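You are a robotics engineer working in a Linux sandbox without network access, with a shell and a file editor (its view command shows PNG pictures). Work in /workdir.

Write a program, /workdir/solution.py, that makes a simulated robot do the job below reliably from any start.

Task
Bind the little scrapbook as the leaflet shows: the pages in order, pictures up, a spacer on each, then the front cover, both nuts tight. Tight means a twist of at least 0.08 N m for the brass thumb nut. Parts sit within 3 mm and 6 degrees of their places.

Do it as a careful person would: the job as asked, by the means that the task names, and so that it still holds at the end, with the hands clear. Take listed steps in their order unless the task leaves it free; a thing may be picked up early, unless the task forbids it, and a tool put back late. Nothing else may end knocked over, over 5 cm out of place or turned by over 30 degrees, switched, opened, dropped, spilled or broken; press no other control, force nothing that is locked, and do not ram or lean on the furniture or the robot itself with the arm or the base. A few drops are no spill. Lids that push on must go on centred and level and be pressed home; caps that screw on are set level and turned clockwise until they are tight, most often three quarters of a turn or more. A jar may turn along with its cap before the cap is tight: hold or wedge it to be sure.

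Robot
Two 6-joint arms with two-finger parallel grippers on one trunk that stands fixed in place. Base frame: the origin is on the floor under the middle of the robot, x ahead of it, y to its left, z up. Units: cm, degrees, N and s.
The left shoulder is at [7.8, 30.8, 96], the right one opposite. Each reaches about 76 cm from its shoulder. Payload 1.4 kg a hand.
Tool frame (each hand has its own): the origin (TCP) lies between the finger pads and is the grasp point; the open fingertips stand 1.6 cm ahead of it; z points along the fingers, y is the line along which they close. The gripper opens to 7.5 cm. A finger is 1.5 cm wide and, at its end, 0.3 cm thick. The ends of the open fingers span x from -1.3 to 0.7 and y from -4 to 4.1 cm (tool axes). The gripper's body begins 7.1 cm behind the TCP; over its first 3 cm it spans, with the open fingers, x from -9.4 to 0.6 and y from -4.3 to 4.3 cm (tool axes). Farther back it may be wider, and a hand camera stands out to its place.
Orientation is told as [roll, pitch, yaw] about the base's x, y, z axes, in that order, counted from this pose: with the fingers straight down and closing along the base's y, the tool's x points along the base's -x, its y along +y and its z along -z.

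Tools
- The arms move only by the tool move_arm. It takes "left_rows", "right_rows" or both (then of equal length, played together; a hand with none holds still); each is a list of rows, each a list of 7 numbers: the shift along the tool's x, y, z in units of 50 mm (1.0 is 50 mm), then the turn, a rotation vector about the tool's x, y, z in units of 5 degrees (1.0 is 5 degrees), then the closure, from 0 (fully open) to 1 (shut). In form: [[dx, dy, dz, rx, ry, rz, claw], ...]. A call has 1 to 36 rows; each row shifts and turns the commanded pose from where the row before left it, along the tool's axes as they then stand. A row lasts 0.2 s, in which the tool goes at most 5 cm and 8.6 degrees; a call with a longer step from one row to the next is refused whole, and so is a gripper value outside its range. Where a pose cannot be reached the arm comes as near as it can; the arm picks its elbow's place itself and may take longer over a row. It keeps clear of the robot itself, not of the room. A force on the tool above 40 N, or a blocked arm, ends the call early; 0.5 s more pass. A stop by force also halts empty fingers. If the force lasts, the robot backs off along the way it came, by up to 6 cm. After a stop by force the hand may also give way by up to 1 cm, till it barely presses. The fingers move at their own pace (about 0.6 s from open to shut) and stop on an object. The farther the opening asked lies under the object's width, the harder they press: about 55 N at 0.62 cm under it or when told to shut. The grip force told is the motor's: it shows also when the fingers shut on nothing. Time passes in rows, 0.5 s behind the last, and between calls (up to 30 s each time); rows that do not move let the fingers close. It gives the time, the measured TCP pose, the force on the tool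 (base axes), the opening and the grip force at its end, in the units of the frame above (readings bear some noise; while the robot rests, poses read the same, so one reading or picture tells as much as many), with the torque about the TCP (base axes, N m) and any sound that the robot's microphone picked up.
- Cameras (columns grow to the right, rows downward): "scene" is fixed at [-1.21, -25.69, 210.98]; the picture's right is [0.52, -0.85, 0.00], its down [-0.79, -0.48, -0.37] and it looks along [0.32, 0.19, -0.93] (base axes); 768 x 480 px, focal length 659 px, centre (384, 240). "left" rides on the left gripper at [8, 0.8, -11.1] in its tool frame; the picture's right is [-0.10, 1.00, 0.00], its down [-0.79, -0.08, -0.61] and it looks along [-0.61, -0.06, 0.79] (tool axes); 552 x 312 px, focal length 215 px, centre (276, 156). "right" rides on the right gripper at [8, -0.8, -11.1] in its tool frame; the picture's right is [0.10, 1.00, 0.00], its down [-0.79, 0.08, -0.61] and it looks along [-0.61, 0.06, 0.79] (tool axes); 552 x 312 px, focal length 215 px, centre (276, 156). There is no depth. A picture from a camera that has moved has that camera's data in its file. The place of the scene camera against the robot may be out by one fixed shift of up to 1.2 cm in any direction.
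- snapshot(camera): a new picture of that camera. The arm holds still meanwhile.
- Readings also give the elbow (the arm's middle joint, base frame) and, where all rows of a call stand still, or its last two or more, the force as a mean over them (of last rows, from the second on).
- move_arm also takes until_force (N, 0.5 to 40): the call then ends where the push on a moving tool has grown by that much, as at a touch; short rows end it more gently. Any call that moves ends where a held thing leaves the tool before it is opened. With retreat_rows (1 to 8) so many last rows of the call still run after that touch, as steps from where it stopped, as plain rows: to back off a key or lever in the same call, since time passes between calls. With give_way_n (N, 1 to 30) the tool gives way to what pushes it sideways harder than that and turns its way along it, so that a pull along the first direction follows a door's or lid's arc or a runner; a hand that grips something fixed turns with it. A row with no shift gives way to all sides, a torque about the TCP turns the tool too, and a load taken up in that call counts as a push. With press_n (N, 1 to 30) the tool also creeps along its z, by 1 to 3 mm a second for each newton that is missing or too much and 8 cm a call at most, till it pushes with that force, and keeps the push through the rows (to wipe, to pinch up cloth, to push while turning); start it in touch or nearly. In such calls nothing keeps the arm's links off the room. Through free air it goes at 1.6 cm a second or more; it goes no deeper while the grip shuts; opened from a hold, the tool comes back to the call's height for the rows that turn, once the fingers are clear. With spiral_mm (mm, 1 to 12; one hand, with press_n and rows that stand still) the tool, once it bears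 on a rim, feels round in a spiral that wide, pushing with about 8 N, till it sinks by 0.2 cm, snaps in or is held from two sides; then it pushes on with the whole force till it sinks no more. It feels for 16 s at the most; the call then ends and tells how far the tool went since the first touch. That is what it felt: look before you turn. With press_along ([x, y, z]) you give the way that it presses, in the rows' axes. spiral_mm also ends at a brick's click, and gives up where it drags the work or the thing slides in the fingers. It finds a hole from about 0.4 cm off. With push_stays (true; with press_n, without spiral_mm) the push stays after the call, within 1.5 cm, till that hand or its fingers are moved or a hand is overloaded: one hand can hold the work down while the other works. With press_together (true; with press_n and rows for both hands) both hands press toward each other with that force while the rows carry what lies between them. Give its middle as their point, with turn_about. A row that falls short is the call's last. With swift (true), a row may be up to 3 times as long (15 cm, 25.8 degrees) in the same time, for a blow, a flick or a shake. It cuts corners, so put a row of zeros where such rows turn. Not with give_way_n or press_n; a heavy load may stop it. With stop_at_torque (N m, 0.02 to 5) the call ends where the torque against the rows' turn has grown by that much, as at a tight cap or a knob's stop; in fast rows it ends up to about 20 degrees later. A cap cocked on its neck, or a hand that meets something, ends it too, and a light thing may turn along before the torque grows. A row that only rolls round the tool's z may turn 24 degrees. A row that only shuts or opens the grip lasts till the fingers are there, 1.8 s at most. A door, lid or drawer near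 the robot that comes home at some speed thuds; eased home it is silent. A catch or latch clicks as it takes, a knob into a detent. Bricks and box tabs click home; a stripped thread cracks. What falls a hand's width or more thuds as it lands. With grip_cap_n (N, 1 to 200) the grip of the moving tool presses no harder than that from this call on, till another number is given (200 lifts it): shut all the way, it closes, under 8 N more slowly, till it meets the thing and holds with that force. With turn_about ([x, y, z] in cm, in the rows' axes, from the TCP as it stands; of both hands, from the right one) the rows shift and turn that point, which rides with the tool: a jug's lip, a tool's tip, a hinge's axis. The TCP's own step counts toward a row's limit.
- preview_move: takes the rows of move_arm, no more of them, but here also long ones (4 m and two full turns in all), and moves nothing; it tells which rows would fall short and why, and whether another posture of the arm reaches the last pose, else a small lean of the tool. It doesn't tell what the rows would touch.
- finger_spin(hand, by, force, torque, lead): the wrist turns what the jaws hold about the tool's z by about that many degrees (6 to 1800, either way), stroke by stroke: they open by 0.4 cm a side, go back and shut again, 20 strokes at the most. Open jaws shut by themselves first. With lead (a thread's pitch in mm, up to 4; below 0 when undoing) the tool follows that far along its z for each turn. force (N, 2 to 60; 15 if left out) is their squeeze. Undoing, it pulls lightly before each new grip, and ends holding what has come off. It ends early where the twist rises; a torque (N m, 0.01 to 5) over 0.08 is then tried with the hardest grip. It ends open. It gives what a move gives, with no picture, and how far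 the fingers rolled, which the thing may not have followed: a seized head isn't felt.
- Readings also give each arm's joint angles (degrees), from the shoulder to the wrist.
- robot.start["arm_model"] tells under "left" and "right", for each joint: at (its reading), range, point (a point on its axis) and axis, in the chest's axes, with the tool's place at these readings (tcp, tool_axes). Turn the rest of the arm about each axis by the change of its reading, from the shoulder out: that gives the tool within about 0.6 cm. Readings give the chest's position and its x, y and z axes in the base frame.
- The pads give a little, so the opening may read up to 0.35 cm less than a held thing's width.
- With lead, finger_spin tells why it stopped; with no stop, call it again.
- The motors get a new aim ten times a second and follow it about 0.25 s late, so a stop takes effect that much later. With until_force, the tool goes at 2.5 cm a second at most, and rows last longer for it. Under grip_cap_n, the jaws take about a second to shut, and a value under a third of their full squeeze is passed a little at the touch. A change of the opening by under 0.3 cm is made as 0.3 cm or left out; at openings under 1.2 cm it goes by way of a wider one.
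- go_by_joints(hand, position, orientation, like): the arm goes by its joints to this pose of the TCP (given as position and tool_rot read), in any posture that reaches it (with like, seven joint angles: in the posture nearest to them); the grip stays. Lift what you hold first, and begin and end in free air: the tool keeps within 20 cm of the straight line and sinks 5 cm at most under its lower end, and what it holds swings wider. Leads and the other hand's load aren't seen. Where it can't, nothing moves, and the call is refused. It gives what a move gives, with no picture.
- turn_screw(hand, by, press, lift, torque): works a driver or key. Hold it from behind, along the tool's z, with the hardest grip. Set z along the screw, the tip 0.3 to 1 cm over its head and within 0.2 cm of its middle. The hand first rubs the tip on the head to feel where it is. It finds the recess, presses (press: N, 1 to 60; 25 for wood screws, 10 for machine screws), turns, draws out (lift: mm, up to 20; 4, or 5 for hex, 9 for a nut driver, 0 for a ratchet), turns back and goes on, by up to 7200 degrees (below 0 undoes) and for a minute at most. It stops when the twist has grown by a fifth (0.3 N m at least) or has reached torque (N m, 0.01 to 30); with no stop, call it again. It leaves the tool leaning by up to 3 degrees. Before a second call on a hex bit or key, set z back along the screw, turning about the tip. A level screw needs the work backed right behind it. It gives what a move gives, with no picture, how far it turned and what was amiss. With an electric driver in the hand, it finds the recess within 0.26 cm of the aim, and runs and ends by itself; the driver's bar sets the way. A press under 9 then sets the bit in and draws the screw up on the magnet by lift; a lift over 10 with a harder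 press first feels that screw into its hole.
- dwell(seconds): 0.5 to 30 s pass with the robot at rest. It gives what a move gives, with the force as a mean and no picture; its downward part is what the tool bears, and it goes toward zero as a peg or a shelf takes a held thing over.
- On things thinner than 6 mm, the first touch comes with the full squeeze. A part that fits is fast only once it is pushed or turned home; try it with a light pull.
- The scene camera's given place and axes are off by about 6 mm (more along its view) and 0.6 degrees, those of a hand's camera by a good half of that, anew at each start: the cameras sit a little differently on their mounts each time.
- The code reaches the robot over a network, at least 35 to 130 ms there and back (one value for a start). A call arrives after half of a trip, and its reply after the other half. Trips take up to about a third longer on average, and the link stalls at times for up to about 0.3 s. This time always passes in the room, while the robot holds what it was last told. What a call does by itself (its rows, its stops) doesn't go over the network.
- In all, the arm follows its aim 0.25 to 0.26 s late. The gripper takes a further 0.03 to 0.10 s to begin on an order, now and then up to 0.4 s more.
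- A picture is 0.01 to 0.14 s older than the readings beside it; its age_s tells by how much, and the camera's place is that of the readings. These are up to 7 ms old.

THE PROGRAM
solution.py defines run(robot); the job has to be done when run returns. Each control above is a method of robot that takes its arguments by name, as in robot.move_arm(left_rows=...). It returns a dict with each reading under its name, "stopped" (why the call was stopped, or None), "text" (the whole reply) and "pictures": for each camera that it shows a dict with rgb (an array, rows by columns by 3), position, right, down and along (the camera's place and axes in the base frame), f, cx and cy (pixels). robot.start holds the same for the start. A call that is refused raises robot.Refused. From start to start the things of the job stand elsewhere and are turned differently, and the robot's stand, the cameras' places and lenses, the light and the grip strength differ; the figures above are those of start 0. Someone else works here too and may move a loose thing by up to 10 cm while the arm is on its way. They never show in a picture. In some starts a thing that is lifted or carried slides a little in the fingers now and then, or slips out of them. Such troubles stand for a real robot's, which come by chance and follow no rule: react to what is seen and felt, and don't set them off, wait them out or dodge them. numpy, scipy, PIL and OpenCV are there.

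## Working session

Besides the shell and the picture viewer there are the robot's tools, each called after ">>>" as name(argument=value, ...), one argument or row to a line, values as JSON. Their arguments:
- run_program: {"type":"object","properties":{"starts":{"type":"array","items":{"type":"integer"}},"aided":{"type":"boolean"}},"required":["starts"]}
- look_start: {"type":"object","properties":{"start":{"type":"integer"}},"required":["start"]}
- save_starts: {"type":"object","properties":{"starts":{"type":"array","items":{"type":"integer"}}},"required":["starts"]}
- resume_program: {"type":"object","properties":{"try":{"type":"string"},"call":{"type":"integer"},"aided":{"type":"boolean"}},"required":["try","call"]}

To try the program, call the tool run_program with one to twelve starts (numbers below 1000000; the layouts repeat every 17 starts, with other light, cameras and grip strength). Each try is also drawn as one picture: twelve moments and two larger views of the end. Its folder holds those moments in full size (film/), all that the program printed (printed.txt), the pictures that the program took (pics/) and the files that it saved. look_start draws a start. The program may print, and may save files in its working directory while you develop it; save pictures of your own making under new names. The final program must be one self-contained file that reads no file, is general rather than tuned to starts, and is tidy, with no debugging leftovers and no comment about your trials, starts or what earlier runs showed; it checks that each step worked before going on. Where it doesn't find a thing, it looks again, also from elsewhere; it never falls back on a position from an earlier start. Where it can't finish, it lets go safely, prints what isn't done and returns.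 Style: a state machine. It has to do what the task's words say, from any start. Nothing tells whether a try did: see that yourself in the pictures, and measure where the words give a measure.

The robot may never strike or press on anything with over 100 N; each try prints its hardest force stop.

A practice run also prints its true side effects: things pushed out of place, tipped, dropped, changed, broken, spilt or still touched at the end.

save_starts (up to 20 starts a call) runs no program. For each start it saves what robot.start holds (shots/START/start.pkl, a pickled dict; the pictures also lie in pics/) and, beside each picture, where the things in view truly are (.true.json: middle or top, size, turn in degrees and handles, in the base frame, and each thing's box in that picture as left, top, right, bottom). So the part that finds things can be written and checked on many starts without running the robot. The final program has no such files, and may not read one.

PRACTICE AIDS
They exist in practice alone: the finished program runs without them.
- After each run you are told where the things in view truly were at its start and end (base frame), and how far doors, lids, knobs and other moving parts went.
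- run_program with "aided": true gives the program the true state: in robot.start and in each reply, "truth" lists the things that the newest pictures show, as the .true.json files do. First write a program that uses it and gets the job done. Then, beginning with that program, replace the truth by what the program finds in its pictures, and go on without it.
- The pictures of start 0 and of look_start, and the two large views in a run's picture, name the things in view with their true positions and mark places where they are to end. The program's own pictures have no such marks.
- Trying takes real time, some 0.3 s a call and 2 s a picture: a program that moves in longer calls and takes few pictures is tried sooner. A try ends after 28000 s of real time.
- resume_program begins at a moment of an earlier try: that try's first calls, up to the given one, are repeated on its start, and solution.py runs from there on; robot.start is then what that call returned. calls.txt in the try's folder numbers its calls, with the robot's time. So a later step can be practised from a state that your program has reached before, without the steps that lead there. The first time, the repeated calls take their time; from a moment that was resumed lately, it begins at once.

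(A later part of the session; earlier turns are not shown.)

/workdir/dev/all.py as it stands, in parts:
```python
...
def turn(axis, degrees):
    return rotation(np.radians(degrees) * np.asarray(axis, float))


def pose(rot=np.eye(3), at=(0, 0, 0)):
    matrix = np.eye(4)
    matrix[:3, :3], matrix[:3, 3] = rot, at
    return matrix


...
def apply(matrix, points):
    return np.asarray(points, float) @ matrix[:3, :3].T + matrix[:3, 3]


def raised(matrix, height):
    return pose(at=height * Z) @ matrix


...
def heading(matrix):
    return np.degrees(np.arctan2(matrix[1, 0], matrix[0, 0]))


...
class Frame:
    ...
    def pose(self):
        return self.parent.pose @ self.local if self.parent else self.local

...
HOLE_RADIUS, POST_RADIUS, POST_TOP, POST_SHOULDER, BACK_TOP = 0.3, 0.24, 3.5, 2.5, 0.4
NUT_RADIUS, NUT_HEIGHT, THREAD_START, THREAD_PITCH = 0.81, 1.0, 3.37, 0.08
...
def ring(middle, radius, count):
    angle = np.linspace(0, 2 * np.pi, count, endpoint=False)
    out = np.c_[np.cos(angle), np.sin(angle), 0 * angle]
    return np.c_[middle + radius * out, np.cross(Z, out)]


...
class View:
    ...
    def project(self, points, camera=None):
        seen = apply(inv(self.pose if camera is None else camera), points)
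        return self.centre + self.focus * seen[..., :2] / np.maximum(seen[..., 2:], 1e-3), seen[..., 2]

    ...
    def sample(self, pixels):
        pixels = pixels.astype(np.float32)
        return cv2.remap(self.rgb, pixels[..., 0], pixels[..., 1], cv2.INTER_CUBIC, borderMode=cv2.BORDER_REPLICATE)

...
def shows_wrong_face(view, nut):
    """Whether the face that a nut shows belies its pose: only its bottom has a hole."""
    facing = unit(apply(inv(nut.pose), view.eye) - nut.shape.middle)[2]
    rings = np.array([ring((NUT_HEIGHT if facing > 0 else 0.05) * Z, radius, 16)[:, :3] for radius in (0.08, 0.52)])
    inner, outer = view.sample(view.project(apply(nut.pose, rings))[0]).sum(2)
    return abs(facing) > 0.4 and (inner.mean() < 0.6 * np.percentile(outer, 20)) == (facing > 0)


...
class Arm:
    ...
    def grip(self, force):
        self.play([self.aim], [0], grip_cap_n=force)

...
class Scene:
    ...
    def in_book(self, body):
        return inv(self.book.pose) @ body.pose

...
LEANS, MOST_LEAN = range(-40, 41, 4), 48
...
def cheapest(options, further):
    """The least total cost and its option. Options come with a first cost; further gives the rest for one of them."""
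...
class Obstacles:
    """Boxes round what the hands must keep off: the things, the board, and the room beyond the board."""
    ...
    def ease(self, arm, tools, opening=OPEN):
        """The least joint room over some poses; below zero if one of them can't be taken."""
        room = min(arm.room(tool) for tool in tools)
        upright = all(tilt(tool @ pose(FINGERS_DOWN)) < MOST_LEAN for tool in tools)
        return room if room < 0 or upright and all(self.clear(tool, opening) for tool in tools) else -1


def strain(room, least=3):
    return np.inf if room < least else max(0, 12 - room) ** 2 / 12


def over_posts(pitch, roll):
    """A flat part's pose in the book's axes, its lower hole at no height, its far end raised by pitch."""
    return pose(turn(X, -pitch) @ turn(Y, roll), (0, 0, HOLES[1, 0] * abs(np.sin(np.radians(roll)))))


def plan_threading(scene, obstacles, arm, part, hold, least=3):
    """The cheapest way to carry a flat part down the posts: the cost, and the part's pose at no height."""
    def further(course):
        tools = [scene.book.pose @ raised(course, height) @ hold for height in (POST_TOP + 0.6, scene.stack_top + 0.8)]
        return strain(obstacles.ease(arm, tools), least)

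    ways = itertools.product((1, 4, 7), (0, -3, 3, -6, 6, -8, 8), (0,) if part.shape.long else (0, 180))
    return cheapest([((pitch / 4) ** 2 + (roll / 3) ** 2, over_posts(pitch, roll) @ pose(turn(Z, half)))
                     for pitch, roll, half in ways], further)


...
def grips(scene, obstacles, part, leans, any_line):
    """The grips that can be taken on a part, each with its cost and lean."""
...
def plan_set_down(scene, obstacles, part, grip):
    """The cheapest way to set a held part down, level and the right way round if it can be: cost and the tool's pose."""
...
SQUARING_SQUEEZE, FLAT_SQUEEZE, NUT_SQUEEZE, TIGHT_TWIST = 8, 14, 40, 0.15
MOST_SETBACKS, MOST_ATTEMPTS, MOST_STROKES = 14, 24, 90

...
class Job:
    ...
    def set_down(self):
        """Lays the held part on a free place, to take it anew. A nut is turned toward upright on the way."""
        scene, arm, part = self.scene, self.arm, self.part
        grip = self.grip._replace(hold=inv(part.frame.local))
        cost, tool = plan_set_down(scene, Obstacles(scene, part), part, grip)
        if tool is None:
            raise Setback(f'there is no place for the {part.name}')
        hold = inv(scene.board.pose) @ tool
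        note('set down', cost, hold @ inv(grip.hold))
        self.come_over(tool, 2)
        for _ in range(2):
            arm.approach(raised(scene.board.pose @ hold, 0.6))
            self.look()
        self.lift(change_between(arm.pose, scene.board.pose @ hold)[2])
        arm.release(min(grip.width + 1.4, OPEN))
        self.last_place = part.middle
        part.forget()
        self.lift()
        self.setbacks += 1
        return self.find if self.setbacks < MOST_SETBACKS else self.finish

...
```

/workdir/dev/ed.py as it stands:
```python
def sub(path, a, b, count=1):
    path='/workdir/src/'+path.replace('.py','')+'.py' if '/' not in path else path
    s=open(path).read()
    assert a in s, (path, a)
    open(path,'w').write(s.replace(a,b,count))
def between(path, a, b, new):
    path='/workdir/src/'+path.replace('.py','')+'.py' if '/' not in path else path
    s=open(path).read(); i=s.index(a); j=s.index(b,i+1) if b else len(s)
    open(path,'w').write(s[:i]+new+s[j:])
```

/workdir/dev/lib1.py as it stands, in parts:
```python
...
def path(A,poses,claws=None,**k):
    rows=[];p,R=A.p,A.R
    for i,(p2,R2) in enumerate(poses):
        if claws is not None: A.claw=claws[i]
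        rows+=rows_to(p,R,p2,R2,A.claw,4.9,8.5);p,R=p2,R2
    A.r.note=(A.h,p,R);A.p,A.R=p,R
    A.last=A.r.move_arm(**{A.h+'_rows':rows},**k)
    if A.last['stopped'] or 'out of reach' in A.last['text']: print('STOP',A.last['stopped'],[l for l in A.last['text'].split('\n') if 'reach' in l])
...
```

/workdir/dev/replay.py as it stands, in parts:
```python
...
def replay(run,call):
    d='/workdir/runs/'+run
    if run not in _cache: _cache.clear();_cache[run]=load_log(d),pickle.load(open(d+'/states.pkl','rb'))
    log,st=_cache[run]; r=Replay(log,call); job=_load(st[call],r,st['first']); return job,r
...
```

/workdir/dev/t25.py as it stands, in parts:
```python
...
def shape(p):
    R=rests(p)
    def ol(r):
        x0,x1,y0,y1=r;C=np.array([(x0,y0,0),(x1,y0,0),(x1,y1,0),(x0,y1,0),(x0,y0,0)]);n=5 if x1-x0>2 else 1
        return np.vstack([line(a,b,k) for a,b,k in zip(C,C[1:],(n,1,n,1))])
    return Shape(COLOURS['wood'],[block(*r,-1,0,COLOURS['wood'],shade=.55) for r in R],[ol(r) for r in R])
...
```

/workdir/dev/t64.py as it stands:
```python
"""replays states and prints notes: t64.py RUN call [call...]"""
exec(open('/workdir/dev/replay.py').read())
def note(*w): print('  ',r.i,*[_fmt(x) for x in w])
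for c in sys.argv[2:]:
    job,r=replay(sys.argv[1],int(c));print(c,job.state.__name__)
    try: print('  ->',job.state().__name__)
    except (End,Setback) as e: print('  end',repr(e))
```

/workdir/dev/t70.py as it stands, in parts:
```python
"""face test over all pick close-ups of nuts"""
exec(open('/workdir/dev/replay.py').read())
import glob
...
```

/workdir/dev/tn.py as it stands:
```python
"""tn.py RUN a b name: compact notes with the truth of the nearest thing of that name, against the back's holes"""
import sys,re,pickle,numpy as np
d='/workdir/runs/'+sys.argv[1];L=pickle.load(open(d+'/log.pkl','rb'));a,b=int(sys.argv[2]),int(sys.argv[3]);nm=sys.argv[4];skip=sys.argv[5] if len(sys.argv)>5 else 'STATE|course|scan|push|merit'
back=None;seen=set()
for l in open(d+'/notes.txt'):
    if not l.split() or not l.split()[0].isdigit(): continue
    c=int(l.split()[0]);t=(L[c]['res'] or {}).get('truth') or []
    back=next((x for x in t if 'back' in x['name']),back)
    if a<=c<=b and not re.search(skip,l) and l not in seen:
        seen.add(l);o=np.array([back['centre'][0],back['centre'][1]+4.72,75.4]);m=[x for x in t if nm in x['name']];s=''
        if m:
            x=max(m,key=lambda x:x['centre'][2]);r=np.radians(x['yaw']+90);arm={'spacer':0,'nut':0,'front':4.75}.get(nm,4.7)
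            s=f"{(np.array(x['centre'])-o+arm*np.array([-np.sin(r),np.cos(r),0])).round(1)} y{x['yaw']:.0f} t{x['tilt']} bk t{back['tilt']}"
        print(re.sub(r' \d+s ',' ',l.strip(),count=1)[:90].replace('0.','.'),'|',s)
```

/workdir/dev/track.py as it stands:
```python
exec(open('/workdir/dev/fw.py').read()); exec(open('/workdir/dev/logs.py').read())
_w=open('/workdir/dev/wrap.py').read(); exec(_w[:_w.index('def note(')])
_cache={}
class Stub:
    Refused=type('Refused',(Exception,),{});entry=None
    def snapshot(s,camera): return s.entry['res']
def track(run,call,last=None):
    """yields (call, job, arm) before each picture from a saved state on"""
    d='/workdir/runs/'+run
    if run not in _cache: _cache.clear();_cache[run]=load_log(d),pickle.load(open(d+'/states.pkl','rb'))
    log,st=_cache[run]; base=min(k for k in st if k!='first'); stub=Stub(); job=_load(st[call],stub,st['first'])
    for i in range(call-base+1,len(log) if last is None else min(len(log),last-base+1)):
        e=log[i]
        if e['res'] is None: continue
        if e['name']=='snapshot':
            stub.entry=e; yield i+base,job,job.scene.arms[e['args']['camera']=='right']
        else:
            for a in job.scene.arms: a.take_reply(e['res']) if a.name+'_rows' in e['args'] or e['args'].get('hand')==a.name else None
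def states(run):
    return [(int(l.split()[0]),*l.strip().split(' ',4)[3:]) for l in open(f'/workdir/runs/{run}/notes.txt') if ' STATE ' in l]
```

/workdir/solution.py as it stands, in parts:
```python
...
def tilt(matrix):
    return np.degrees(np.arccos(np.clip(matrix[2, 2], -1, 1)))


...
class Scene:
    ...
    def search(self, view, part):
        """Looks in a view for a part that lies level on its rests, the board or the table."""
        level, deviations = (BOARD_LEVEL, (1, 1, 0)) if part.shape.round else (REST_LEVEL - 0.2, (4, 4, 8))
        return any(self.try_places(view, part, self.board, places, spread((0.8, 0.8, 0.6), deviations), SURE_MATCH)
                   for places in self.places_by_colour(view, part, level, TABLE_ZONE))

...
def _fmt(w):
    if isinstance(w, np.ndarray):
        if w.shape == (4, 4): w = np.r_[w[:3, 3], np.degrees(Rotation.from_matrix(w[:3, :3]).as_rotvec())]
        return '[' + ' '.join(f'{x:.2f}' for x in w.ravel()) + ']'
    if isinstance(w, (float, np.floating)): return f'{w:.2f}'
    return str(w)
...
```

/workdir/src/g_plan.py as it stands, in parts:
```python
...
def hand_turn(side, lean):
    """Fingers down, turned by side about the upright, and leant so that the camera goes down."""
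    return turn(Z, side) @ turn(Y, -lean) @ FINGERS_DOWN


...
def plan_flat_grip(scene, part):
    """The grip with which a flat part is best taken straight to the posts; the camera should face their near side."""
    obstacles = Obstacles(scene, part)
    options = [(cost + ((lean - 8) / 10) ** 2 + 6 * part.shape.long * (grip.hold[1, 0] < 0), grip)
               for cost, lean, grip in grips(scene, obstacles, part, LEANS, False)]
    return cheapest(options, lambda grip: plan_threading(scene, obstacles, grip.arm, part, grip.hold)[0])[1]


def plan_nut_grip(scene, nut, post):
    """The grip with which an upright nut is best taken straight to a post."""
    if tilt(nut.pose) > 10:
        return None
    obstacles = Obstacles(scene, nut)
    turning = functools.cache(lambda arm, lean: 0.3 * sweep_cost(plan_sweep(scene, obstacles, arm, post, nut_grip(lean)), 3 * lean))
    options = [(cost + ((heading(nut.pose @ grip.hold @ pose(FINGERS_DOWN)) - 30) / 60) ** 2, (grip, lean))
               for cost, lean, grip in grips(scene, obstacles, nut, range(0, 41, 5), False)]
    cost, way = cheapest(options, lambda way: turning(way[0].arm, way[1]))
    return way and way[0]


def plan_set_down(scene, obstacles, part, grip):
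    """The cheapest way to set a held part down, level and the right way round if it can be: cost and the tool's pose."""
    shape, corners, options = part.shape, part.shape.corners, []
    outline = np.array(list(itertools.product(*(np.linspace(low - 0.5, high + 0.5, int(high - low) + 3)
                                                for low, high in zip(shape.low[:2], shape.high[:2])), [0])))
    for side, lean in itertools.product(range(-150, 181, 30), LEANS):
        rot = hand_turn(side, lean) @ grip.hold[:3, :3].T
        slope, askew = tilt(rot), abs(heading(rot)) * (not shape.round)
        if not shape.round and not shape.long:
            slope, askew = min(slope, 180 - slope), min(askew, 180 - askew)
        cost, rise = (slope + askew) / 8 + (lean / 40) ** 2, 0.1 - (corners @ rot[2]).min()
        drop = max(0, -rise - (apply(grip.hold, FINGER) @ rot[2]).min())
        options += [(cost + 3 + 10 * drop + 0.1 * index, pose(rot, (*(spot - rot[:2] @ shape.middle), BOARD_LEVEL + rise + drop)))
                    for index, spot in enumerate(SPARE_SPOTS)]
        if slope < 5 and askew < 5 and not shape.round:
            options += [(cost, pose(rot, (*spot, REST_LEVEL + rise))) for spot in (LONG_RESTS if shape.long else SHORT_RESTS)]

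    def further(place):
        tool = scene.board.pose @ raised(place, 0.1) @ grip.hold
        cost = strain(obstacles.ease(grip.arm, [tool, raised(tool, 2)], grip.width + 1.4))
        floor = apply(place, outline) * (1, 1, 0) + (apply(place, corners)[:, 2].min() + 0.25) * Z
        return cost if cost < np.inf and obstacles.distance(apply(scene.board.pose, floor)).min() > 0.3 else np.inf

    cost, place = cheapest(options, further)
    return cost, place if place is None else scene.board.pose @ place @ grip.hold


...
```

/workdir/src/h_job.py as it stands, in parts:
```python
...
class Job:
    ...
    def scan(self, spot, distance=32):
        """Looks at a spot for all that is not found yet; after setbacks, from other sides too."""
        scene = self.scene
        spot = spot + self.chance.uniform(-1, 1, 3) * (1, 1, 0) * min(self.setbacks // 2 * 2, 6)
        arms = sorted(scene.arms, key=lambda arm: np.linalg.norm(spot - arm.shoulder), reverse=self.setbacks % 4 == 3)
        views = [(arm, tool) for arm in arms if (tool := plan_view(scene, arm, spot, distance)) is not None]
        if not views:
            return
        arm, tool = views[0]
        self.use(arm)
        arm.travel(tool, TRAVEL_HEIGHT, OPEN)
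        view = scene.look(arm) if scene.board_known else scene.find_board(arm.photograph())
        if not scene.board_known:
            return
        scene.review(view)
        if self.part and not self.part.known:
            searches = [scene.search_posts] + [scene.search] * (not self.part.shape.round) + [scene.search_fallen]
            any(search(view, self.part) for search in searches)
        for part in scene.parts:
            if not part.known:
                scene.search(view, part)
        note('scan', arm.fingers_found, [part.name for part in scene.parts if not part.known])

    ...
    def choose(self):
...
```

View /workdir/start0/pics/000_scene.png

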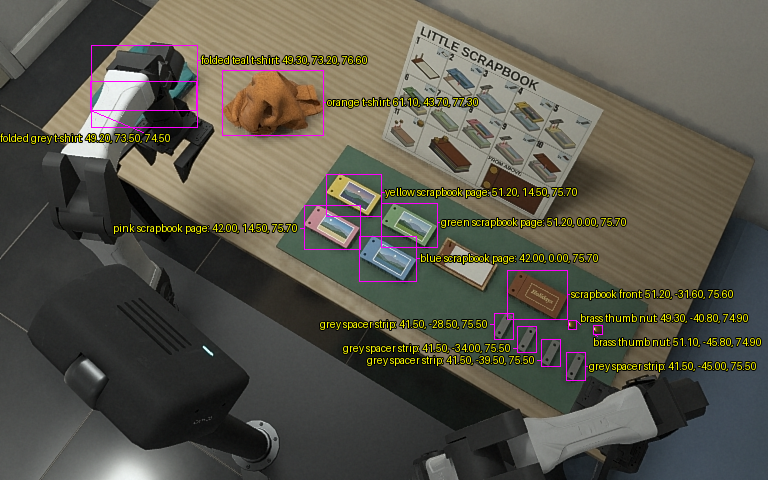

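```bash
cd /workdir; export OMP_NUM_THREADS=1 OPENBLAS_NUM_THREADS=1; cat > dev/t72.py <<'EOF'
"""cost of threading a spacer with and without a half turn"""
exec(open('/workdir/dev/replay.py').read())
import glob
def note(*w): pass
def costs(scene,part):
    obstacles=Obstacles(scene,part);res=[]
    own=180*(abs(heading(scene.in_book(part)))>90)
    options=[(cost+((lean-8)/10)**2,grip) for cost,lean,grip in grips(scene,obstacles,part,LEANS,False)]
    for half in (own,180-own):
        def thr(grip):
            def further(course):
                tools=[scene.book.pose@raised(course,h)@grip.hold for h in (POST_TOP+.6,scene.stack_top+.8)]
                return strain(obstacles.ease(grip.arm,tools),3)
            return cheapest([((p/4)**2+(r/3)**2,over_posts(p,r)@pose(turn(Z,half))) for p,r in itertools.product((1,4,7),(0,-3,3,-6,6,-8,8))],further)[0]
        c,g=cheapest(options,thr);res.append(f'{c:5.1f}{g.arm.name[0] if g else "-"}')
    return '/'.join(res)
for d in sorted(glob.glob('/workdir/runs/045*')):
    run=os.path.basename(d);out=[]
    for c,s,*p in states(run):
        if s=='pick' and p[0]=='spacer':
            job,r=replay(run,c)
            if job.part.frame.parent is job.scene.board: out.append(costs(job.scene,job.part))
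    print(run,int(run[-6:])%17,' | '.join(out),flush=True)
EOF
timeout 570 python3 dev/t72.py 2>&1 | tail -20
```

```text
045_start200073 0   0.3r/  0.3r |   0.3r/  0.3r |   0.3r/  0.3r |   1.5r/  0.3r
045_start200074 1   7.8r/ 14.5r |   8.5r/  9.3r |   8.9r/  8.6r |   9.2r/  9.1r
045_start200075 2   1.1r/  3.6r |   1.6r/  1.7r |   1.8r/  1.8r |   1.7r/  1.8r
045_start200076 3   1.8r/  3.5r |   1.8r/  1.8r |   1.8r/  1.8r |   1.8r/  1.8r
045_start200077 4   0.9r/  1.0r |   0.9r/  1.0r |   0.9r/  0.9r |   0.9r/  0.9r
045_start200079 6   1.8l/ 10.8l |   6.1l/  inf- |  13.1r/  inf- |  13.4r/ 17.5r
045_start200080 7   1.5l/  9.6l |   4.7l/  inf- |  10.6r/  inf- |  12.0r/ 16.6r
045_start200081 8   3.1r/  3.1r |   3.6r/  3.6r |   3.8r/  3.6r |   3.4r/  3.4r
045_start200082 9   1.8r/  3.9r |   1.8r/  1.9r |   1.8r/  1.9r |   1.8r/  1.9r
045_start200085 12   1.0r/  inf- |   0.8l/ 12.0l |   1.0r/ 11.2r |   1.3r/  1.4r
045_start200087 14   0.3r/  0.4r |   0.3r/  0.4r |   0.3r/  0.3r |   0.3r/  0.3r
045_start200088 15   6.3r/  7.2r |   6.6r/  6.4r |   6.3r/  6.9r |   6.3r/  8.6r |   8.1r/ 14.0r
```

```bash
cd /workdir; export OMP_NUM_THREADS=1 OPENBLAS_NUM_THREADS=1; python3 - <<'EOF'
exec(open('/workdir/dev/ed.py').read())
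sub('d_vision', """    rings = np.array([ring((NUT_HEIGHT if facing > 0 else 0.05) * Z, radius, 16)[:, :3] for radius in (0.08, 0.52)])
    inner, outer = view.sample(view.project(apply(nut.pose, rings))[0]).sum(2)
    return abs(facing) > 0.4 and (inner.mean() < 0.6 * np.percentile(outer, 20)) == (facing > 0)
""", """    rings = np.array([ring((NUT_HEIGHT if facing > 0 else 0.05) * Z, radius, 16)[:, :3] for radius in (0.12, 0.52)])
    inner, outer = view.sample(view.project(apply(nut.pose, rings))[0])[..., 1]
    return abs(facing) > 0.4 and (np.median(inner) < 0.68 * np.percentile(outer, 20)) == (facing > 0)
""")
sub('g_plan', """    return cheapest([((pitch / 4) ** 2 + (roll / 3) ** 2, over_posts(pitch, roll) @ pose(turn(Z, half)))
                     for pitch, roll, half in ways], further)
""", """    lies = abs(heading(scene.in_book(part)))
    return cheapest([((pitch / 4) ** 2 + (roll / 3) ** 2 + abs(lies - half) / 60, over_posts(pitch, roll) @ pose(turn(Z, half)))
                     for pitch, roll, half in ways], further)
""")
sub('h_job', "MOST_SETBACKS, MOST_ATTEMPTS, MOST_STROKES = 14, 24, 90", "MOST_SETBACKS, MOST_ATTEMPTS, MOST_STROKES = 20, 24, 90")
sub('h_job', "        cost, tool = plan_set_down(scene, Obstacles(scene, part), part, grip)\n", "        tool = plan_set_down(scene, Obstacles(scene, part), part, grip)[1]\n")
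sub('h_job', "note('set down', cost, hold", "note('set down', hold")
EOF
python3 - <<'EOF'
import pickle,numpy as np
out=pickle.load(open('/workdir/dev/faces.pkl','rb'))
yy,xx=np.mgrid[-20:21,-20:21]*.05;rr=np.hypot(xx,yy)
print(np.round(sorted(np.median(p[...,1][np.abs(rr-.12)<.03])/np.percentile(p[...,1][np.abs(rr-.52)<.03],20) for *_,p,t in out)[:18],2))
EOF
python3 dev/tn.py 045_start200075 296 345 nut 'course|scan|merit' | cut -c1-150; echo; python3 dev/tn.py 045_start200081 338 372 nut 'course|scan|merit' | cut -c1-150
```

```text
[-0.02 -0.01 -0.01 -0.01  0.03  0.03  0.05  0.18  0.27  0.28  0.31  0.42
  0.98  1.    1.01  1.02  1.04  1.04]
297 hover [-.10 -.01 -.12] 1.00 | [  1.8 -32.2  -0.5] y-90 t0 bk t0
299 down [.02 -.06 .13] .93 | [  1.8 -32.2  -0.5] y-90 t0 bk t0
301 shut 1.51 36.10 [1.67 -32.16 -1.01 -.34 -.01 -.00] .71 | [  1.7 -32.1  -0.5] y-89 t0 bk t0
303 lifted 1.51 [.04 .03 -.13 .02 -.12 .31] .75 | [  0.7 -32.    0. ] y-89 t2 bk t0
303 STATE carry nut | [  0.7 -32.    0. ] y-89 t2 bk t0
306 STATE set_nut nut | [ 1.3 -0.4  6.1] y-22 t1 bk t0
308 holes [-.13 -.09 3.76] .00 .68 .20 | [ 1.7 -0.   4.2] y-22 t1 bk t0
310 holes [-.02 -.04 3.88] .00 .70 -1.10 | [ 1.8 -0.   4.4] y-22 t1 bk t0
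310 push 1.11 [.00 .00 .00] 0 | [ 1.8 -0.   4.4] y-22 t1 bk t0
312 holes [.11 .22 3.51] .00 .74 1.90 | [1.9 0.3 4. ] y-22 t0 bk t0
312 STATE start_thread nut | [1.9 0.3 4. ] y-22 t0 bk t0
313 twist 13.06 1.51 False .01 | [ 2.2 -0.2  4. ] y-151 t2 bk t0
314 holes [.40 -.23 3.52] .00 .83 .50 | [ 2.2 -0.2  4. ] y-151 t2 bk t0
315 twist -129.76 1.51 False -.06 | [1.9 0.4 4. ] y-21 t2 bk t0
315 SETBACK the nut has not caught its thread | [1.9 0.4 4. ] y-21 t2 bk t0
315 STATE recover nut | [1.9 0.4 4. ] y-21 t2 bk t0
316 holes [.71 .22 3.69] .00 .83 .90 | [1.9 0.4 4. ] y-21 t2 bk t0
319 STATE carry nut | [1.7 0.2 6.2] y-21 t2 bk t0
322 STATE set_nut nut | [ 1.8 -0.   6.8] y-21 t1 bk t0
324 holes [.13 -.08 3.92] .00 .74 -1.20 | [ 1.8 -0.1  4.4] y-22 t0 bk t0
324 holes [.05 -.20 3.92] .00 .74 -1.20 | [ 1.8 -0.1  4.4] y-22 t0 bk t0
326 holes [.16 -.11 4.18] .00 .83 -1.40 | [ 1.9 -0.2  4.6] y-22 t0 bk t0
326 holes [.07 -.23 4.18] .00 .83 -1.40 | [ 1.9 -0.2  4.6] y-22 t0 bk t0
328 holes [-.04 -.00 4.23] .00 .83 -.80 | [ 1.7 -0.   4.7] y-22 t0 bk t0
328 holes [-.12 -.12 4.23] .00 .83 -.80 | [ 1.7 -0.   4.7] y-22 t0 bk t0
328 push 1.46 [.00 .00 .00] 0 | [ 1.7 -0.   4.7] y-22 t0 bk t0
330 holes [.00 -.03 3.41] .00 .65 2.00 | [ 1.8 -0.   3.9] y-21 t0 bk t0
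330 STATE start_thread nut | [ 1.8 -0.   3.9] y-21 t0 bk t0
331 twist 13.20 1.51 False .03 | [ 1.8 -0.   3.8] y-151 t0 bk t0
332 holes [.05 .03 3.37] .00 .87 .70 | [ 1.8 -0.   3.8] y-151 t0 bk t0
334 STATE reach_nut nut | [ 1.8 -0.   3.8] y-151 t0 bk t0
334 strokes right (10.0, -3.0) 25.00 [1.80 .00 3.37 .00 .00 .00] | [ 1.8 -0.   3.8] y-151 t0 bk t0
338 STATE regrip nut | [ 1.8 -0.   3.8] y-151 t0 bk t0
340 back [-.58 -.05 .34] [1.81 -.00 3.35] 1.00 | [ 1.8 -0.   3.8] y-151 t0 bk t0
342 back [-.19 -.11 -.15] [1.82 .00 3.34] .97 | [ 1.8 -0.   3.8] y-151 t0 bk t0
342 STATE stroke nut | [ 1.8 -0.   3.8] y-151 t0 bk t0
343 twist 129.56 1.51 False .03 | [ 1.8 -0.   3.8] y80 t1 bk t1
344 STATE regrip nut | [ 1.8 -0.   3.8] y80 t0 bk t0

339 lifted 1.49 [-.03 -.01 -.17 .05 -.15 .25] 1.00 | [  1.  -31.9   0.2] y-90 t1 bk t0
339 STATE carry nut | [  1.  -31.9   0.2] y-90 t1 bk t0
342 STATE set_nut nut | [1.1 0.8 6.5] y-39 t1 bk t0
344 holes [-.08 .02 3.94] .00 1.00 -1.20 | [1.7 0.2 4.4] y-40 t0 bk t0
346 holes [-.02 .06 4.07] .00 1.00 -.30 | [1.8 0.2 4.6] y-40 t0 bk t0
346 push 1.30 [.00 .00 .00] 0 | [1.8 0.2 4.6] y-40 t0 bk t0
348 holes [.28 .20 3.60] .00 1.00 .10 | [2.  0.4 4.1] y-40 t1 bk t0
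348 push .60 [.00 .00 .00] 0 | [2.  0.4 4.1] y-40 t1 bk t0
350 holes [.41 .27 3.50] .00 1.00 3.40 | [2.2 0.3 4. ] y-40 t1 bk t0
350 STATE start_thread nut | [2.2 0.3 4. ] y-40 t1 bk t0
351 twist 112.08 1.49 False .05 | [ 2.2 -0.9  3.7] y-151 t3 bk t0
352 holes [.42 -.88 3.20] .00 .80 .80 | [ 2.2 -0.9  3.7] y-151 t3 bk t0
353 twist -11.83 1.49 False -.05 | [ 3.2 -0.1  3.6] y-40 t4 bk t0
353 SETBACK the nut has not caught its thread | [ 3.2 -0.1  3.6] y-40 t4 bk t0
353 STATE recover nut | [ 3.2 -0.1  3.6] y-40 t4 bk t0
354 holes [1.37 -.14 3.16] .00 .80 -.50 | [ 3.2 -0.1  3.6] y-40 t4 bk t0
357 STATE carry nut | [ 2.9 -0.1  6.3] y-40 t3 bk t0
360 STATE set_nut nut | [ 1.6 -0.3  5.9] y-41 t0 bk t0
362 holes [.31 -.22 4.32] .00 1.00 .40 | [ 2.  -0.4  4.8] y-41 t1 bk t0
362 holes [.19 -.34 4.32] .00 1.00 .40 | [ 2.  -0.4  4.8] y-41 t1 bk t0
364 holes [.01 -.32 3.68] .00 1.00 1.10 | [ 1.7 -0.4  4.2] y-41 t1 bk t0
364 holes [-.11 -.44 3.68] .00 1.00 1.10 | [ 1.7 -0.4  4.2] y-41 t1 bk t0
366 holes [.08 -.05 4.09] .00 1.00 .80 | [ 1.7 -0.2  4.6] y-41 t1 bk t0
366 holes [-.04 -.17 4.09] .00 1.00 .80 | [ 1.7 -0.2  4.6] y-41 t1 bk t0
368 holes [.02 .10 4.28] .00 .96 .90 | [ 1.7 -0.   4.8] y-41 t1 bk t0
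368 holes [-.10 -.02 4.28] .00 .96 .90 | [ 1.7 -0.   4.8] y-41 t1 bk t0
370 holes [.06 -.00 3.97] .00 1.00 -.10 | [ 1.7 -0.1  4.5] y-41 t1 bk t0
370 holes [-.06 -.12 3.97] .00 1.00 -.10 | [ 1.7 -0.1  4.5] y-41 t1 bk t0
370 push 1.20 [.00 .00 .00] 0 | [ 1.7 -0.1  4.5] y-41 t1 bk t0
372 holes [.01 -.01 3.41] .00 1.00 2.70 | [ 1.7 -0.   3.9] y-41 t1 bk t1
372 STATE start_thread nut | [ 1.7 -0.   3.9] y-41 t1 bk t1
```

```bash
cd /workdir; export OMP_NUM_THREADS=1 OPENBLAS_NUM_THREADS=1; python3 dev/tn.py 045_start200081 588 625 nut 'course|merit' | cut -c1-150; echo; python3 dev/tn.py 045_start200073 276 300 nut 'course|merit' | cut -c1-150; echo; python3 dev/tn.py 045_start200085 232 275 pink 'course|merit' | cut -c1-150
```

```text
589 STATE regrip nut | [ 1.8 -0.   3.4] y-40 t0 bk t0
591 back [.16 -.07 .11] [-1.81 -.02 2.90] 1.00 | [ 1.8 -0.   3.4] y-40 t0 bk t0
591 STATE stroke nut | [ 1.8 -0.   3.4] y-40 t0 bk t0
592 twist 3.84 1.49 True -.10 | [1.7 0.1 3.4] y-40 t0 bk t0
594 STATE check_tight nut | [ 1.7 -0.   3.4] y-40 t0 bk t0
596 SETBACK the nut is not seen on its post | [ 1.7 -0.   3.4] y-40 t0 bk t0
596 STATE recover nut | [ 1.7 -0.   3.4] y-40 t0 bk t0
600 STATE find nut | [ 1.7 -0.   3.4] y-40 t0 bk t0
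602 scan True [] | [ 1.7 -0.   3.4] y-40 t0 bk t0
602 STATE inspect nut | [ 1.7 -0.   3.4] y-40 t0 bk t0
602 STATE choose nut | [ 1.7 -0.   3.4] y-40 t0 bk t0
602 STATE reach_nut nut | [ 1.7 -0.   3.4] y-40 t0 bk t0
602 strokes right (10.0, -5.0) 25.00 [-1.82 -.01 2.88 1.01 .56 .00] | [ 1.7 -0.   3.4] y-40 t0 bk t0
606 STATE regrip nut | [ 1.7 -0.   3.4] y-40 t0 bk t0
608 back [-.10 .23 .06] [-1.82 -.01 2.88] .97 | [ 1.7 -0.   3.4] y-40 t0 bk t0
610 back [.01 -.02 -.09] [-1.82 -.01 2.88] 1.00 | [ 1.7 -0.   3.4] y-40 t0 bk t0
610 STATE stroke nut | [ 1.7 -0.   3.4] y-40 t0 bk t0
611 twist 3.10 1.51 True -.10 | [ 1.7 -0.   3.4] y-40 t0 bk t0
613 STATE check_tight nut | [ 1.7 -0.   3.4] y-40 t0 bk t0
615 tight 16 | [ 1.7 -0.   3.4] y-40 t0 bk t0
615 holes [-.02 -.01 2.87] .00 1.00 -1.40 | [ 1.7 -0.   3.4] y-40 t0 bk t0
615 STATE choose None | [ 1.7 -0.   3.4] y-40 t0 bk t0
615 STATE reach_nut nut | [ 1.7 -0.   3.4] y-40 t0 bk t0
615 strokes right (9.0, -4.0) 4.00 [1.80 .03 2.87 1.15 .14 .00] | [ 1.7 -0.   3.4] y-40 t0 bk t0
619 STATE regrip nut | [ 1.7 -0.   3.4] y-40 t0 bk t0
621 back [-.01 .21 .12] [1.80 .03 2.87] .97 | [ 1.7 -0.   3.4] y-40 t0 bk t0
623 back [.04 .04 .01] [1.80 .03 2.87] .94 | [ 1.7 -0.   3.4] y-40 t0 bk t0
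623 STATE stroke nut | [ 1.7 -0.   3.4] y-40 t0 bk t0
624 twist 8.23 1.49 True -.12 | [ 1.7 -0.   3.4] y-40 t0 bk t0

277 hover [.01 -.05 -.06] .95 | [ -0.2 -30.5  -0.5] y96 t0 bk t0
279 down [.05 -.07 -.04] .82 | [ -0.2 -30.5  -0.5] y96 t0 bk t0
281 shut 1.52 36.20 [-.18 -3.43 -1.03 -.04 .07 .00] .69 | [ -0.3 -30.4  -0.5] y95 t0 bk t0
283 SETBACK the nut is not seen in the hand | [ -1.1 -30.2   0.2] y95 t2 bk t0
283 STATE recover nut | [ -1.1 -30.2   0.2] y95 t2 bk t0
284 holes [-2.55 -3.19 -.36] .00 .50 -.90 | [ -1.1 -30.2   0.2] y95 t2 bk t0
287 STATE carry nut | [ -1.2 -30.2   6. ] y95 t3 bk t0
290 STATE set_nut nut | [ 2.  -0.3  7.1] y178 t1 bk t0
292 holes [-.03 -.24 4.11] .00 .83 -.60 | [ 1.7 -0.2  4.7] y179 t0 bk t0
294 holes [-.04 -.01 4.12] .00 .83 -.10 | [ 1.7 -0.   4.7] y179 t0 bk t0
294 push 1.35 [.00 .00 .00] 0 | [ 1.7 -0.   4.7] y179 t0 bk t0
296 holes [-.05 .11 3.35] .00 .83 4.90 | [ 1.7 -0.   3.9] y179 t0 bk t0
296 STATE start_thread nut | [ 1.7 -0.   3.9] y179 t0 bk t0
297 twist 179.54 1.52 False .05 | [ 1.8 -0.   3.8] y-1 t0 bk t0
298 FOLLOWED nut .65 .83 [.01 -.02 .07 -.00 -.00 .00] | [ 1.8 -0.   3.8] y-1 t0 bk t0
298 holes [.03 .00 3.22] .00 .83 2.30 | [ 1.8 -0.   3.8] y-1 t0 bk t0
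300 STATE reach_nut nut | [ 1.8 -0.   3.8] y0 t0 bk t0
300 strokes right (11.0, -7.0) 5.00 [1.80 .00 3.37 .00 .00 .00] | [ 1.8 -0.   3.8] y0 t0 bk t0

232 holes [.01 .02 1.61] .01 .93 -.90 | [-7.5 29.5  0.3] y-90 t0 bk t0
232 released [.01 .02 1.61 -.50 -.09 .02] .93 | [-7.5 29.5  0.3] y-90 t0 bk t0
232 STATE choose None | [-7.5 29.5  0.3] y-90 t0 bk t0
232 holes [-7.25 29.59 .05] .00 None -.90 | [-7.5 29.5  0.3] y-90 t0 bk t0
232 grip left carry [-.00 .14 1.57 125.34 125.34 -4.17] 5.60 7.50 | [-7.5 29.5  0.3] y-90 t0 bk t0
232 STATE pick pink page | [-7.5 29.5  0.3] y-90 t0 bk t0
235 holes [-7.25 29.56 .05] .00 1.00 1.70 | [-7.5 29.5  0.3] y-90 t0 bk t0
237 hover [.01 .03 .17] 1.00 | [-7.5 29.5  0.3] y-90 t0 bk t0
239 down [-.07 .01 -.06] 1.00 | [-7.5 29.5  0.3] y-90 t0 bk t0
241 shut 5.54 15.00 [-7.47 29.52 .03 -.62 -.06 -.26] 1.00 | [-7.5 29.5  0.3] y-90 t0 bk t0
241 holes [-7.22 29.55 .05] .00 1.00 1.10 | [-7.5 29.5  0.3] y-90 t0 bk t0
243 lifted 5.54 [.00 .01 .05 .70 .39 .42] 1.00 | [-8.  29.4  1.9] y-90 t1 bk t0
243 STATE carry pink page | [-8.  29.4  1.9] y-90 t1 bk t0
245 SETBACK the left hand has lost its hold | [-2.6 11.1  0.6] y-91 t14 bk t0
245 STATE recover pink page | [-2.6 11.1  0.6] y-91 t14 bk t0
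249 STATE find pink page | [-2.6 11.1  0.6] y-91 t14 bk t0
251 FOUND pink page 1.00 [-2.48 1.92 -.72 -13.83 .41 -1.79] 13.88 2 | [-2.6 11.1  0.6] y-91 t14 bk t0
251 scan True [] | [-2.6 11.1  0.6] y-91 t14 bk t0
251 STATE inspect pink page | [-2.6 11.1  0.6] y-91 t14 bk t0
253 scan True [] | [-2.6 11.1  0.6] y-91 t14 bk t0
255 scan True [] | [-2.6 11.1  0.6] y-91 t14 bk t0
255 STATE choose pink page | [-2.6 11.1  0.6] y-91 t14 bk t0
255 holes [-2.48 1.91 -.75] .00 1.00 .10 | [-2.6 11.1  0.6] y-91 t14 bk t0
255 grip left carry [-.00 -.17 1.58 -124.33 -124.33 -6.23] 5.60 7.50 | [-2.6 11.1  0.6] y-91 t14 bk t0
255 STATE pick pink page | [-2.6 11.1  0.6] y-91 t14 bk t0
258 holes [-2.49 1.92 -.75] .00 1.00 .00 | [-2.6 11.1  0.6] y-91 t14 bk t0
260 hover [-.09 .21 -.20] .99 | [-2.6 11.1  0.6] y-91 t14 bk t0
262 hover [-.00 .02 .09] 1.00 | [-2.6 11.1  0.6] y-91 t14 bk t0
264 down [.02 -.03 -.08] 1.00 | [-2.6 11.1  0.6] y-91 t14 bk t0
266 shut 5.58 11.30 [-2.61 1.93 -.75 -14.04 .24 -1.04] 1.00 | [-2.6 11.1  0.6] y-91 t14 bk t0
266 holes [-2.55 1.93 -.75] .01 1.00 1.30 | [-2.6 11.1  0.6] y-91 t14 bk t0
268 lifted 5.58 [.01 .13 .10 .88 -.22 -.16] 1.00 | [-3.1 11.3  1.9] y-91 t13 bk t0
268 STATE carry pink page | [-3.1 11.3  1.9] y-91 t13 bk t0
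271 STATE thread pink page | [ 0.2 -0.1  6.5] y-90 t1 bk t0
273 holes [-.14 -.23 3.95] .02 1.00 -.10 | [-0.2 -0.2  4.2] y-90 t0 bk t0
275 holes [-.07 .10 3.76] .01 1.00 -.10 | [-0.1  0.1  4. ] y-90 t1 bk t0
```

```bash
cd /workdir; export OMP_NUM_THREADS=1 OPENBLAS_NUM_THREADS=1; python3 - <<'EOF'
exec(open('/workdir/dev/ed.py').read())
sub('g_plan', "    cost, way = cheapest(options, lambda way: turning(way[0].arm, way[1]))\n", "    way = cheapest(options, lambda way: turning(way[0].arm, way[1]))[1]\n")
sub('g_plan', """    outline = np.array(list(itertools.product(*(np.linspace(low - 0.5, high + 0.5, int(high - low) + 3)
                                                for low, high in zip(shape.low[:2], shape.high[:2])), [0])))
""", """    footprint = np.array(list(itertools.product(*(np.linspace(low - 0.5, high + 0.5, int(high - low) + 3)
                                                  for low, high in zip(shape.low[:2], shape.high[:2])), [0])))
""")
sub('g_plan', "floor = apply(place, outline)", "floor = apply(place, footprint)")
sub('g_plan', """    obstacles = Obstacles(scene, part)
    options = [(cost + (lean / 40) ** 2 + 2 * (lean < 0), grip) for cost, lean, grip in grips(scene, obstacles, part, LEANS[::2], True)]
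    best_turn = lambda grip: min(tilt(hand_turn(0, lean) @ grip.hold[:3, :3].T) for lean in LEANS) / 8 * part.shape.round
    options = sorted([(cost + best_turn(grip), grip) for cost, grip in options], key=lambda pair: pair[0])[:25]
    return cheapest(options, lambda grip: plan_set_down(scene, obstacles, part, grip)[0] - best_turn(grip))[1]""",
"""    def least_slope(grip):
        return min(tilt(hand_turn(0, lean) @ grip.hold[:3, :3].T) for lean in LEANS) / 8 * part.shape.round

    obstacles = Obstacles(scene, part)
    options = sorted([(cost + (lean / 40) ** 2 + 2 * (lean < 0) + least_slope(grip), grip)
                      for cost, lean, grip in grips(scene, obstacles, part, LEANS[::2], True)], key=lambda pair: pair[0])
    return cheapest(options[:25], lambda grip: plan_set_down(scene, obstacles, part, grip)[0] - least_slope(grip))[1]""")
sub('h_job', """            searches = [scene.search_posts] + [scene.search] * (not self.part.shape.round) + [scene.search_fallen]
            any(search(view, self.part) for search in searches)
""", """            for search in [scene.search_posts] + [scene.search] * (not self.part.shape.round) + [scene.search_fallen]:
                if search(view, self.part):
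                    break
""")
EOF
tail -c 300 src/g_plan.py | cat -A | tail -4; head -3 src/h_job.py | cat -A
dev/build.sh dev/x.py; python3 dev/t64.py 045_start200080 479 509 2>&1 | cut -c1-150
cat > dev/t73.py <<'EOF'
exec(open('/workdir/dev/replay.py').read())
def note(*w): print('  ',*[_fmt(x) for x in w][:8]) if w[0] in('grip','course') else None
for run,c,s in [('045_start200080',453,'choose'),('045_start200080',479,'choose'),('045_start200073',None,'choose')]:
    if c is None:
        c=[c for c,st,*p in states(run) if st=='pick' and p[0]=='spacer'][0]
    job,r=replay(run,c)
    try: job.choose()
    except End: pass
EOF
python3 dev/t73.py; python3 dev/final.py solution.py; python3 -m py_compile solution.py; grep -n "#" solution.py | cut -c1-140; grep -n "open(\|truth\|print(" solution.py
```

```text
lean / 40) ** 2 + 2 * (lean < 0) + least_slope(grip), grip)$
                      for cost, lean, grip in grips(scene, obstacles, part, LEANS[::2], True)], key=lambda pair: pair[0])$
    return cheapest(options[:25], lambda grip: plan_set_down(scene, obstacles, part, grip)[0] - least_slope(grip))[1]$
# ---------------------------------------------------------------- the job$
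$
ORDER = [name for colour in PAGES for name in (colour + ' page', 'spacer')]$
2159 solution.py
479 pick
   482 merit 0.86 0.91
   482 FOUND nut 0.93 [-11.10 -6.05 -0.27 84.92 37.77 11.32] 92.73 19
  end Setback('the nut does not lie as it seemed to')
509 find
   511 FOUND nut 1.00 [-10.58 -6.15 -0.58 0.55 -0.53 -0.48] 0.82 19
   511 FOUND nut 1.00 [-10.50 -6.09 -0.71 1.63 -1.93 -0.37] 2.57 19
   511 scan True []
  -> inspect
   grip right set_down [-0.19 0.65 -0.81 36.79 -27.75 101.06] 1.63 4.03
   grip right set_down [-0.26 0.99 1.20 111.56 -86.27 51.68] 1.63 4.03
   grip right carry [-0.00 -0.29 1.56 -121.41 121.41 11.87] 5.60 7.50
2059 lines; longest 136
19:# ---------------------------------------------------------------- geometry
85:# ---------------------------------------------------------------- belief
165:# ---------------------------------------------------------------- models
166:# A flat part has its origin under the middle between its holes, and y points to its hole end.
406:# ---------------------------------------------------------------- pictures
668:# ---------------------------------------------------------------- arms
669:# Joints here: swing, shoulder, elbow, wrist pitch, wrist side, roll.
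914:# ---------------------------------------------------------------- scene
1285:# ---------------------------------------------------------------- planning
1528:# ---------------------------------------------------------------- the job
1586:    # ---- looking
1657:    # ---- moving
1766:    # ---- states: finding and taking a part
1882:    # ---- states: flat parts
1953:    # ---- states: nuts
2034:    # ---- states: ending and recovering
1582:                    print(f'Giving up: {setback}.')
1584:        print('Not done: ' + ', '.join(self.todo) if self.todo else 'The scrapbook is bound.')
```

```bash
cd /workdir; printf '\n\n' >> src/g_plan.py; python3 dev/final.py solution.py; sed -n 1524,1546p solution.py | cut -c1-120; python3 -m py_compile solution.py; cp -r src old/src_final1; cp solution.py old/final1.py; python3 -c "
print([(s,s%17) for s in [300006,300007,300009,300011,300012,300014,300015,300016,300017,300018,300000,300001]])"
```

```text
2061 lines; longest 136
    obstacles = Obstacles(scene, part)
    options = sorted([(cost + (lean / 40) ** 2 + 2 * (lean < 0) + least_slope(grip), grip)
                      for cost, lean, grip in grips(scene, obstacles, part, LEANS[::2], True)], key=lambda pair: pair[0]
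    return cheapest(options[:25], lambda grip: plan_set_down(scene, obstacles, part, grip)[0] - least_slope(grip))[1]


# ---------------------------------------------------------------- the job

ORDER = [name for colour in PAGES for name in (colour + ' page', 'spacer')]
ORDER += ['front cover', 'nut', 'nut', 'retightening', 'squaring']
TABLE_SPOTS = ((47, 6), (47, -12), (38, 15), (56, 0), (38, -25))
BOARD_SPOTS = ((-3, 18), (-3, -14), (-3, -33))
OUTER_SPOTS = ((-14, -8), (6, 2), (4, -24), (-14, -32), (2, -46), (-14, 20), (4, 30), (-14, -48))
SQUARING_SQUEEZE, FLAT_SQUEEZE, NUT_SQUEEZE, TIGHT_TWIST = 8, 14, 40, 0.15
MOST_SETBACKS, MOST_ATTEMPTS, MOST_STROKES = 20, 24, 90


class Aim:
    """What the pushes that miss the posts tell: how the hand strays on its way down, and how the pictures err.

    The error is kept as many guesses, spread most along the camera's ray.
    """

[(300006, 7), (300007, 8), (300009, 10), (300011, 12), (300012, 13), (300014, 15), (300015, 16), (300016, 0), (300017, 1), (300018, 2), (300000, 1), (300001, 2)]
```

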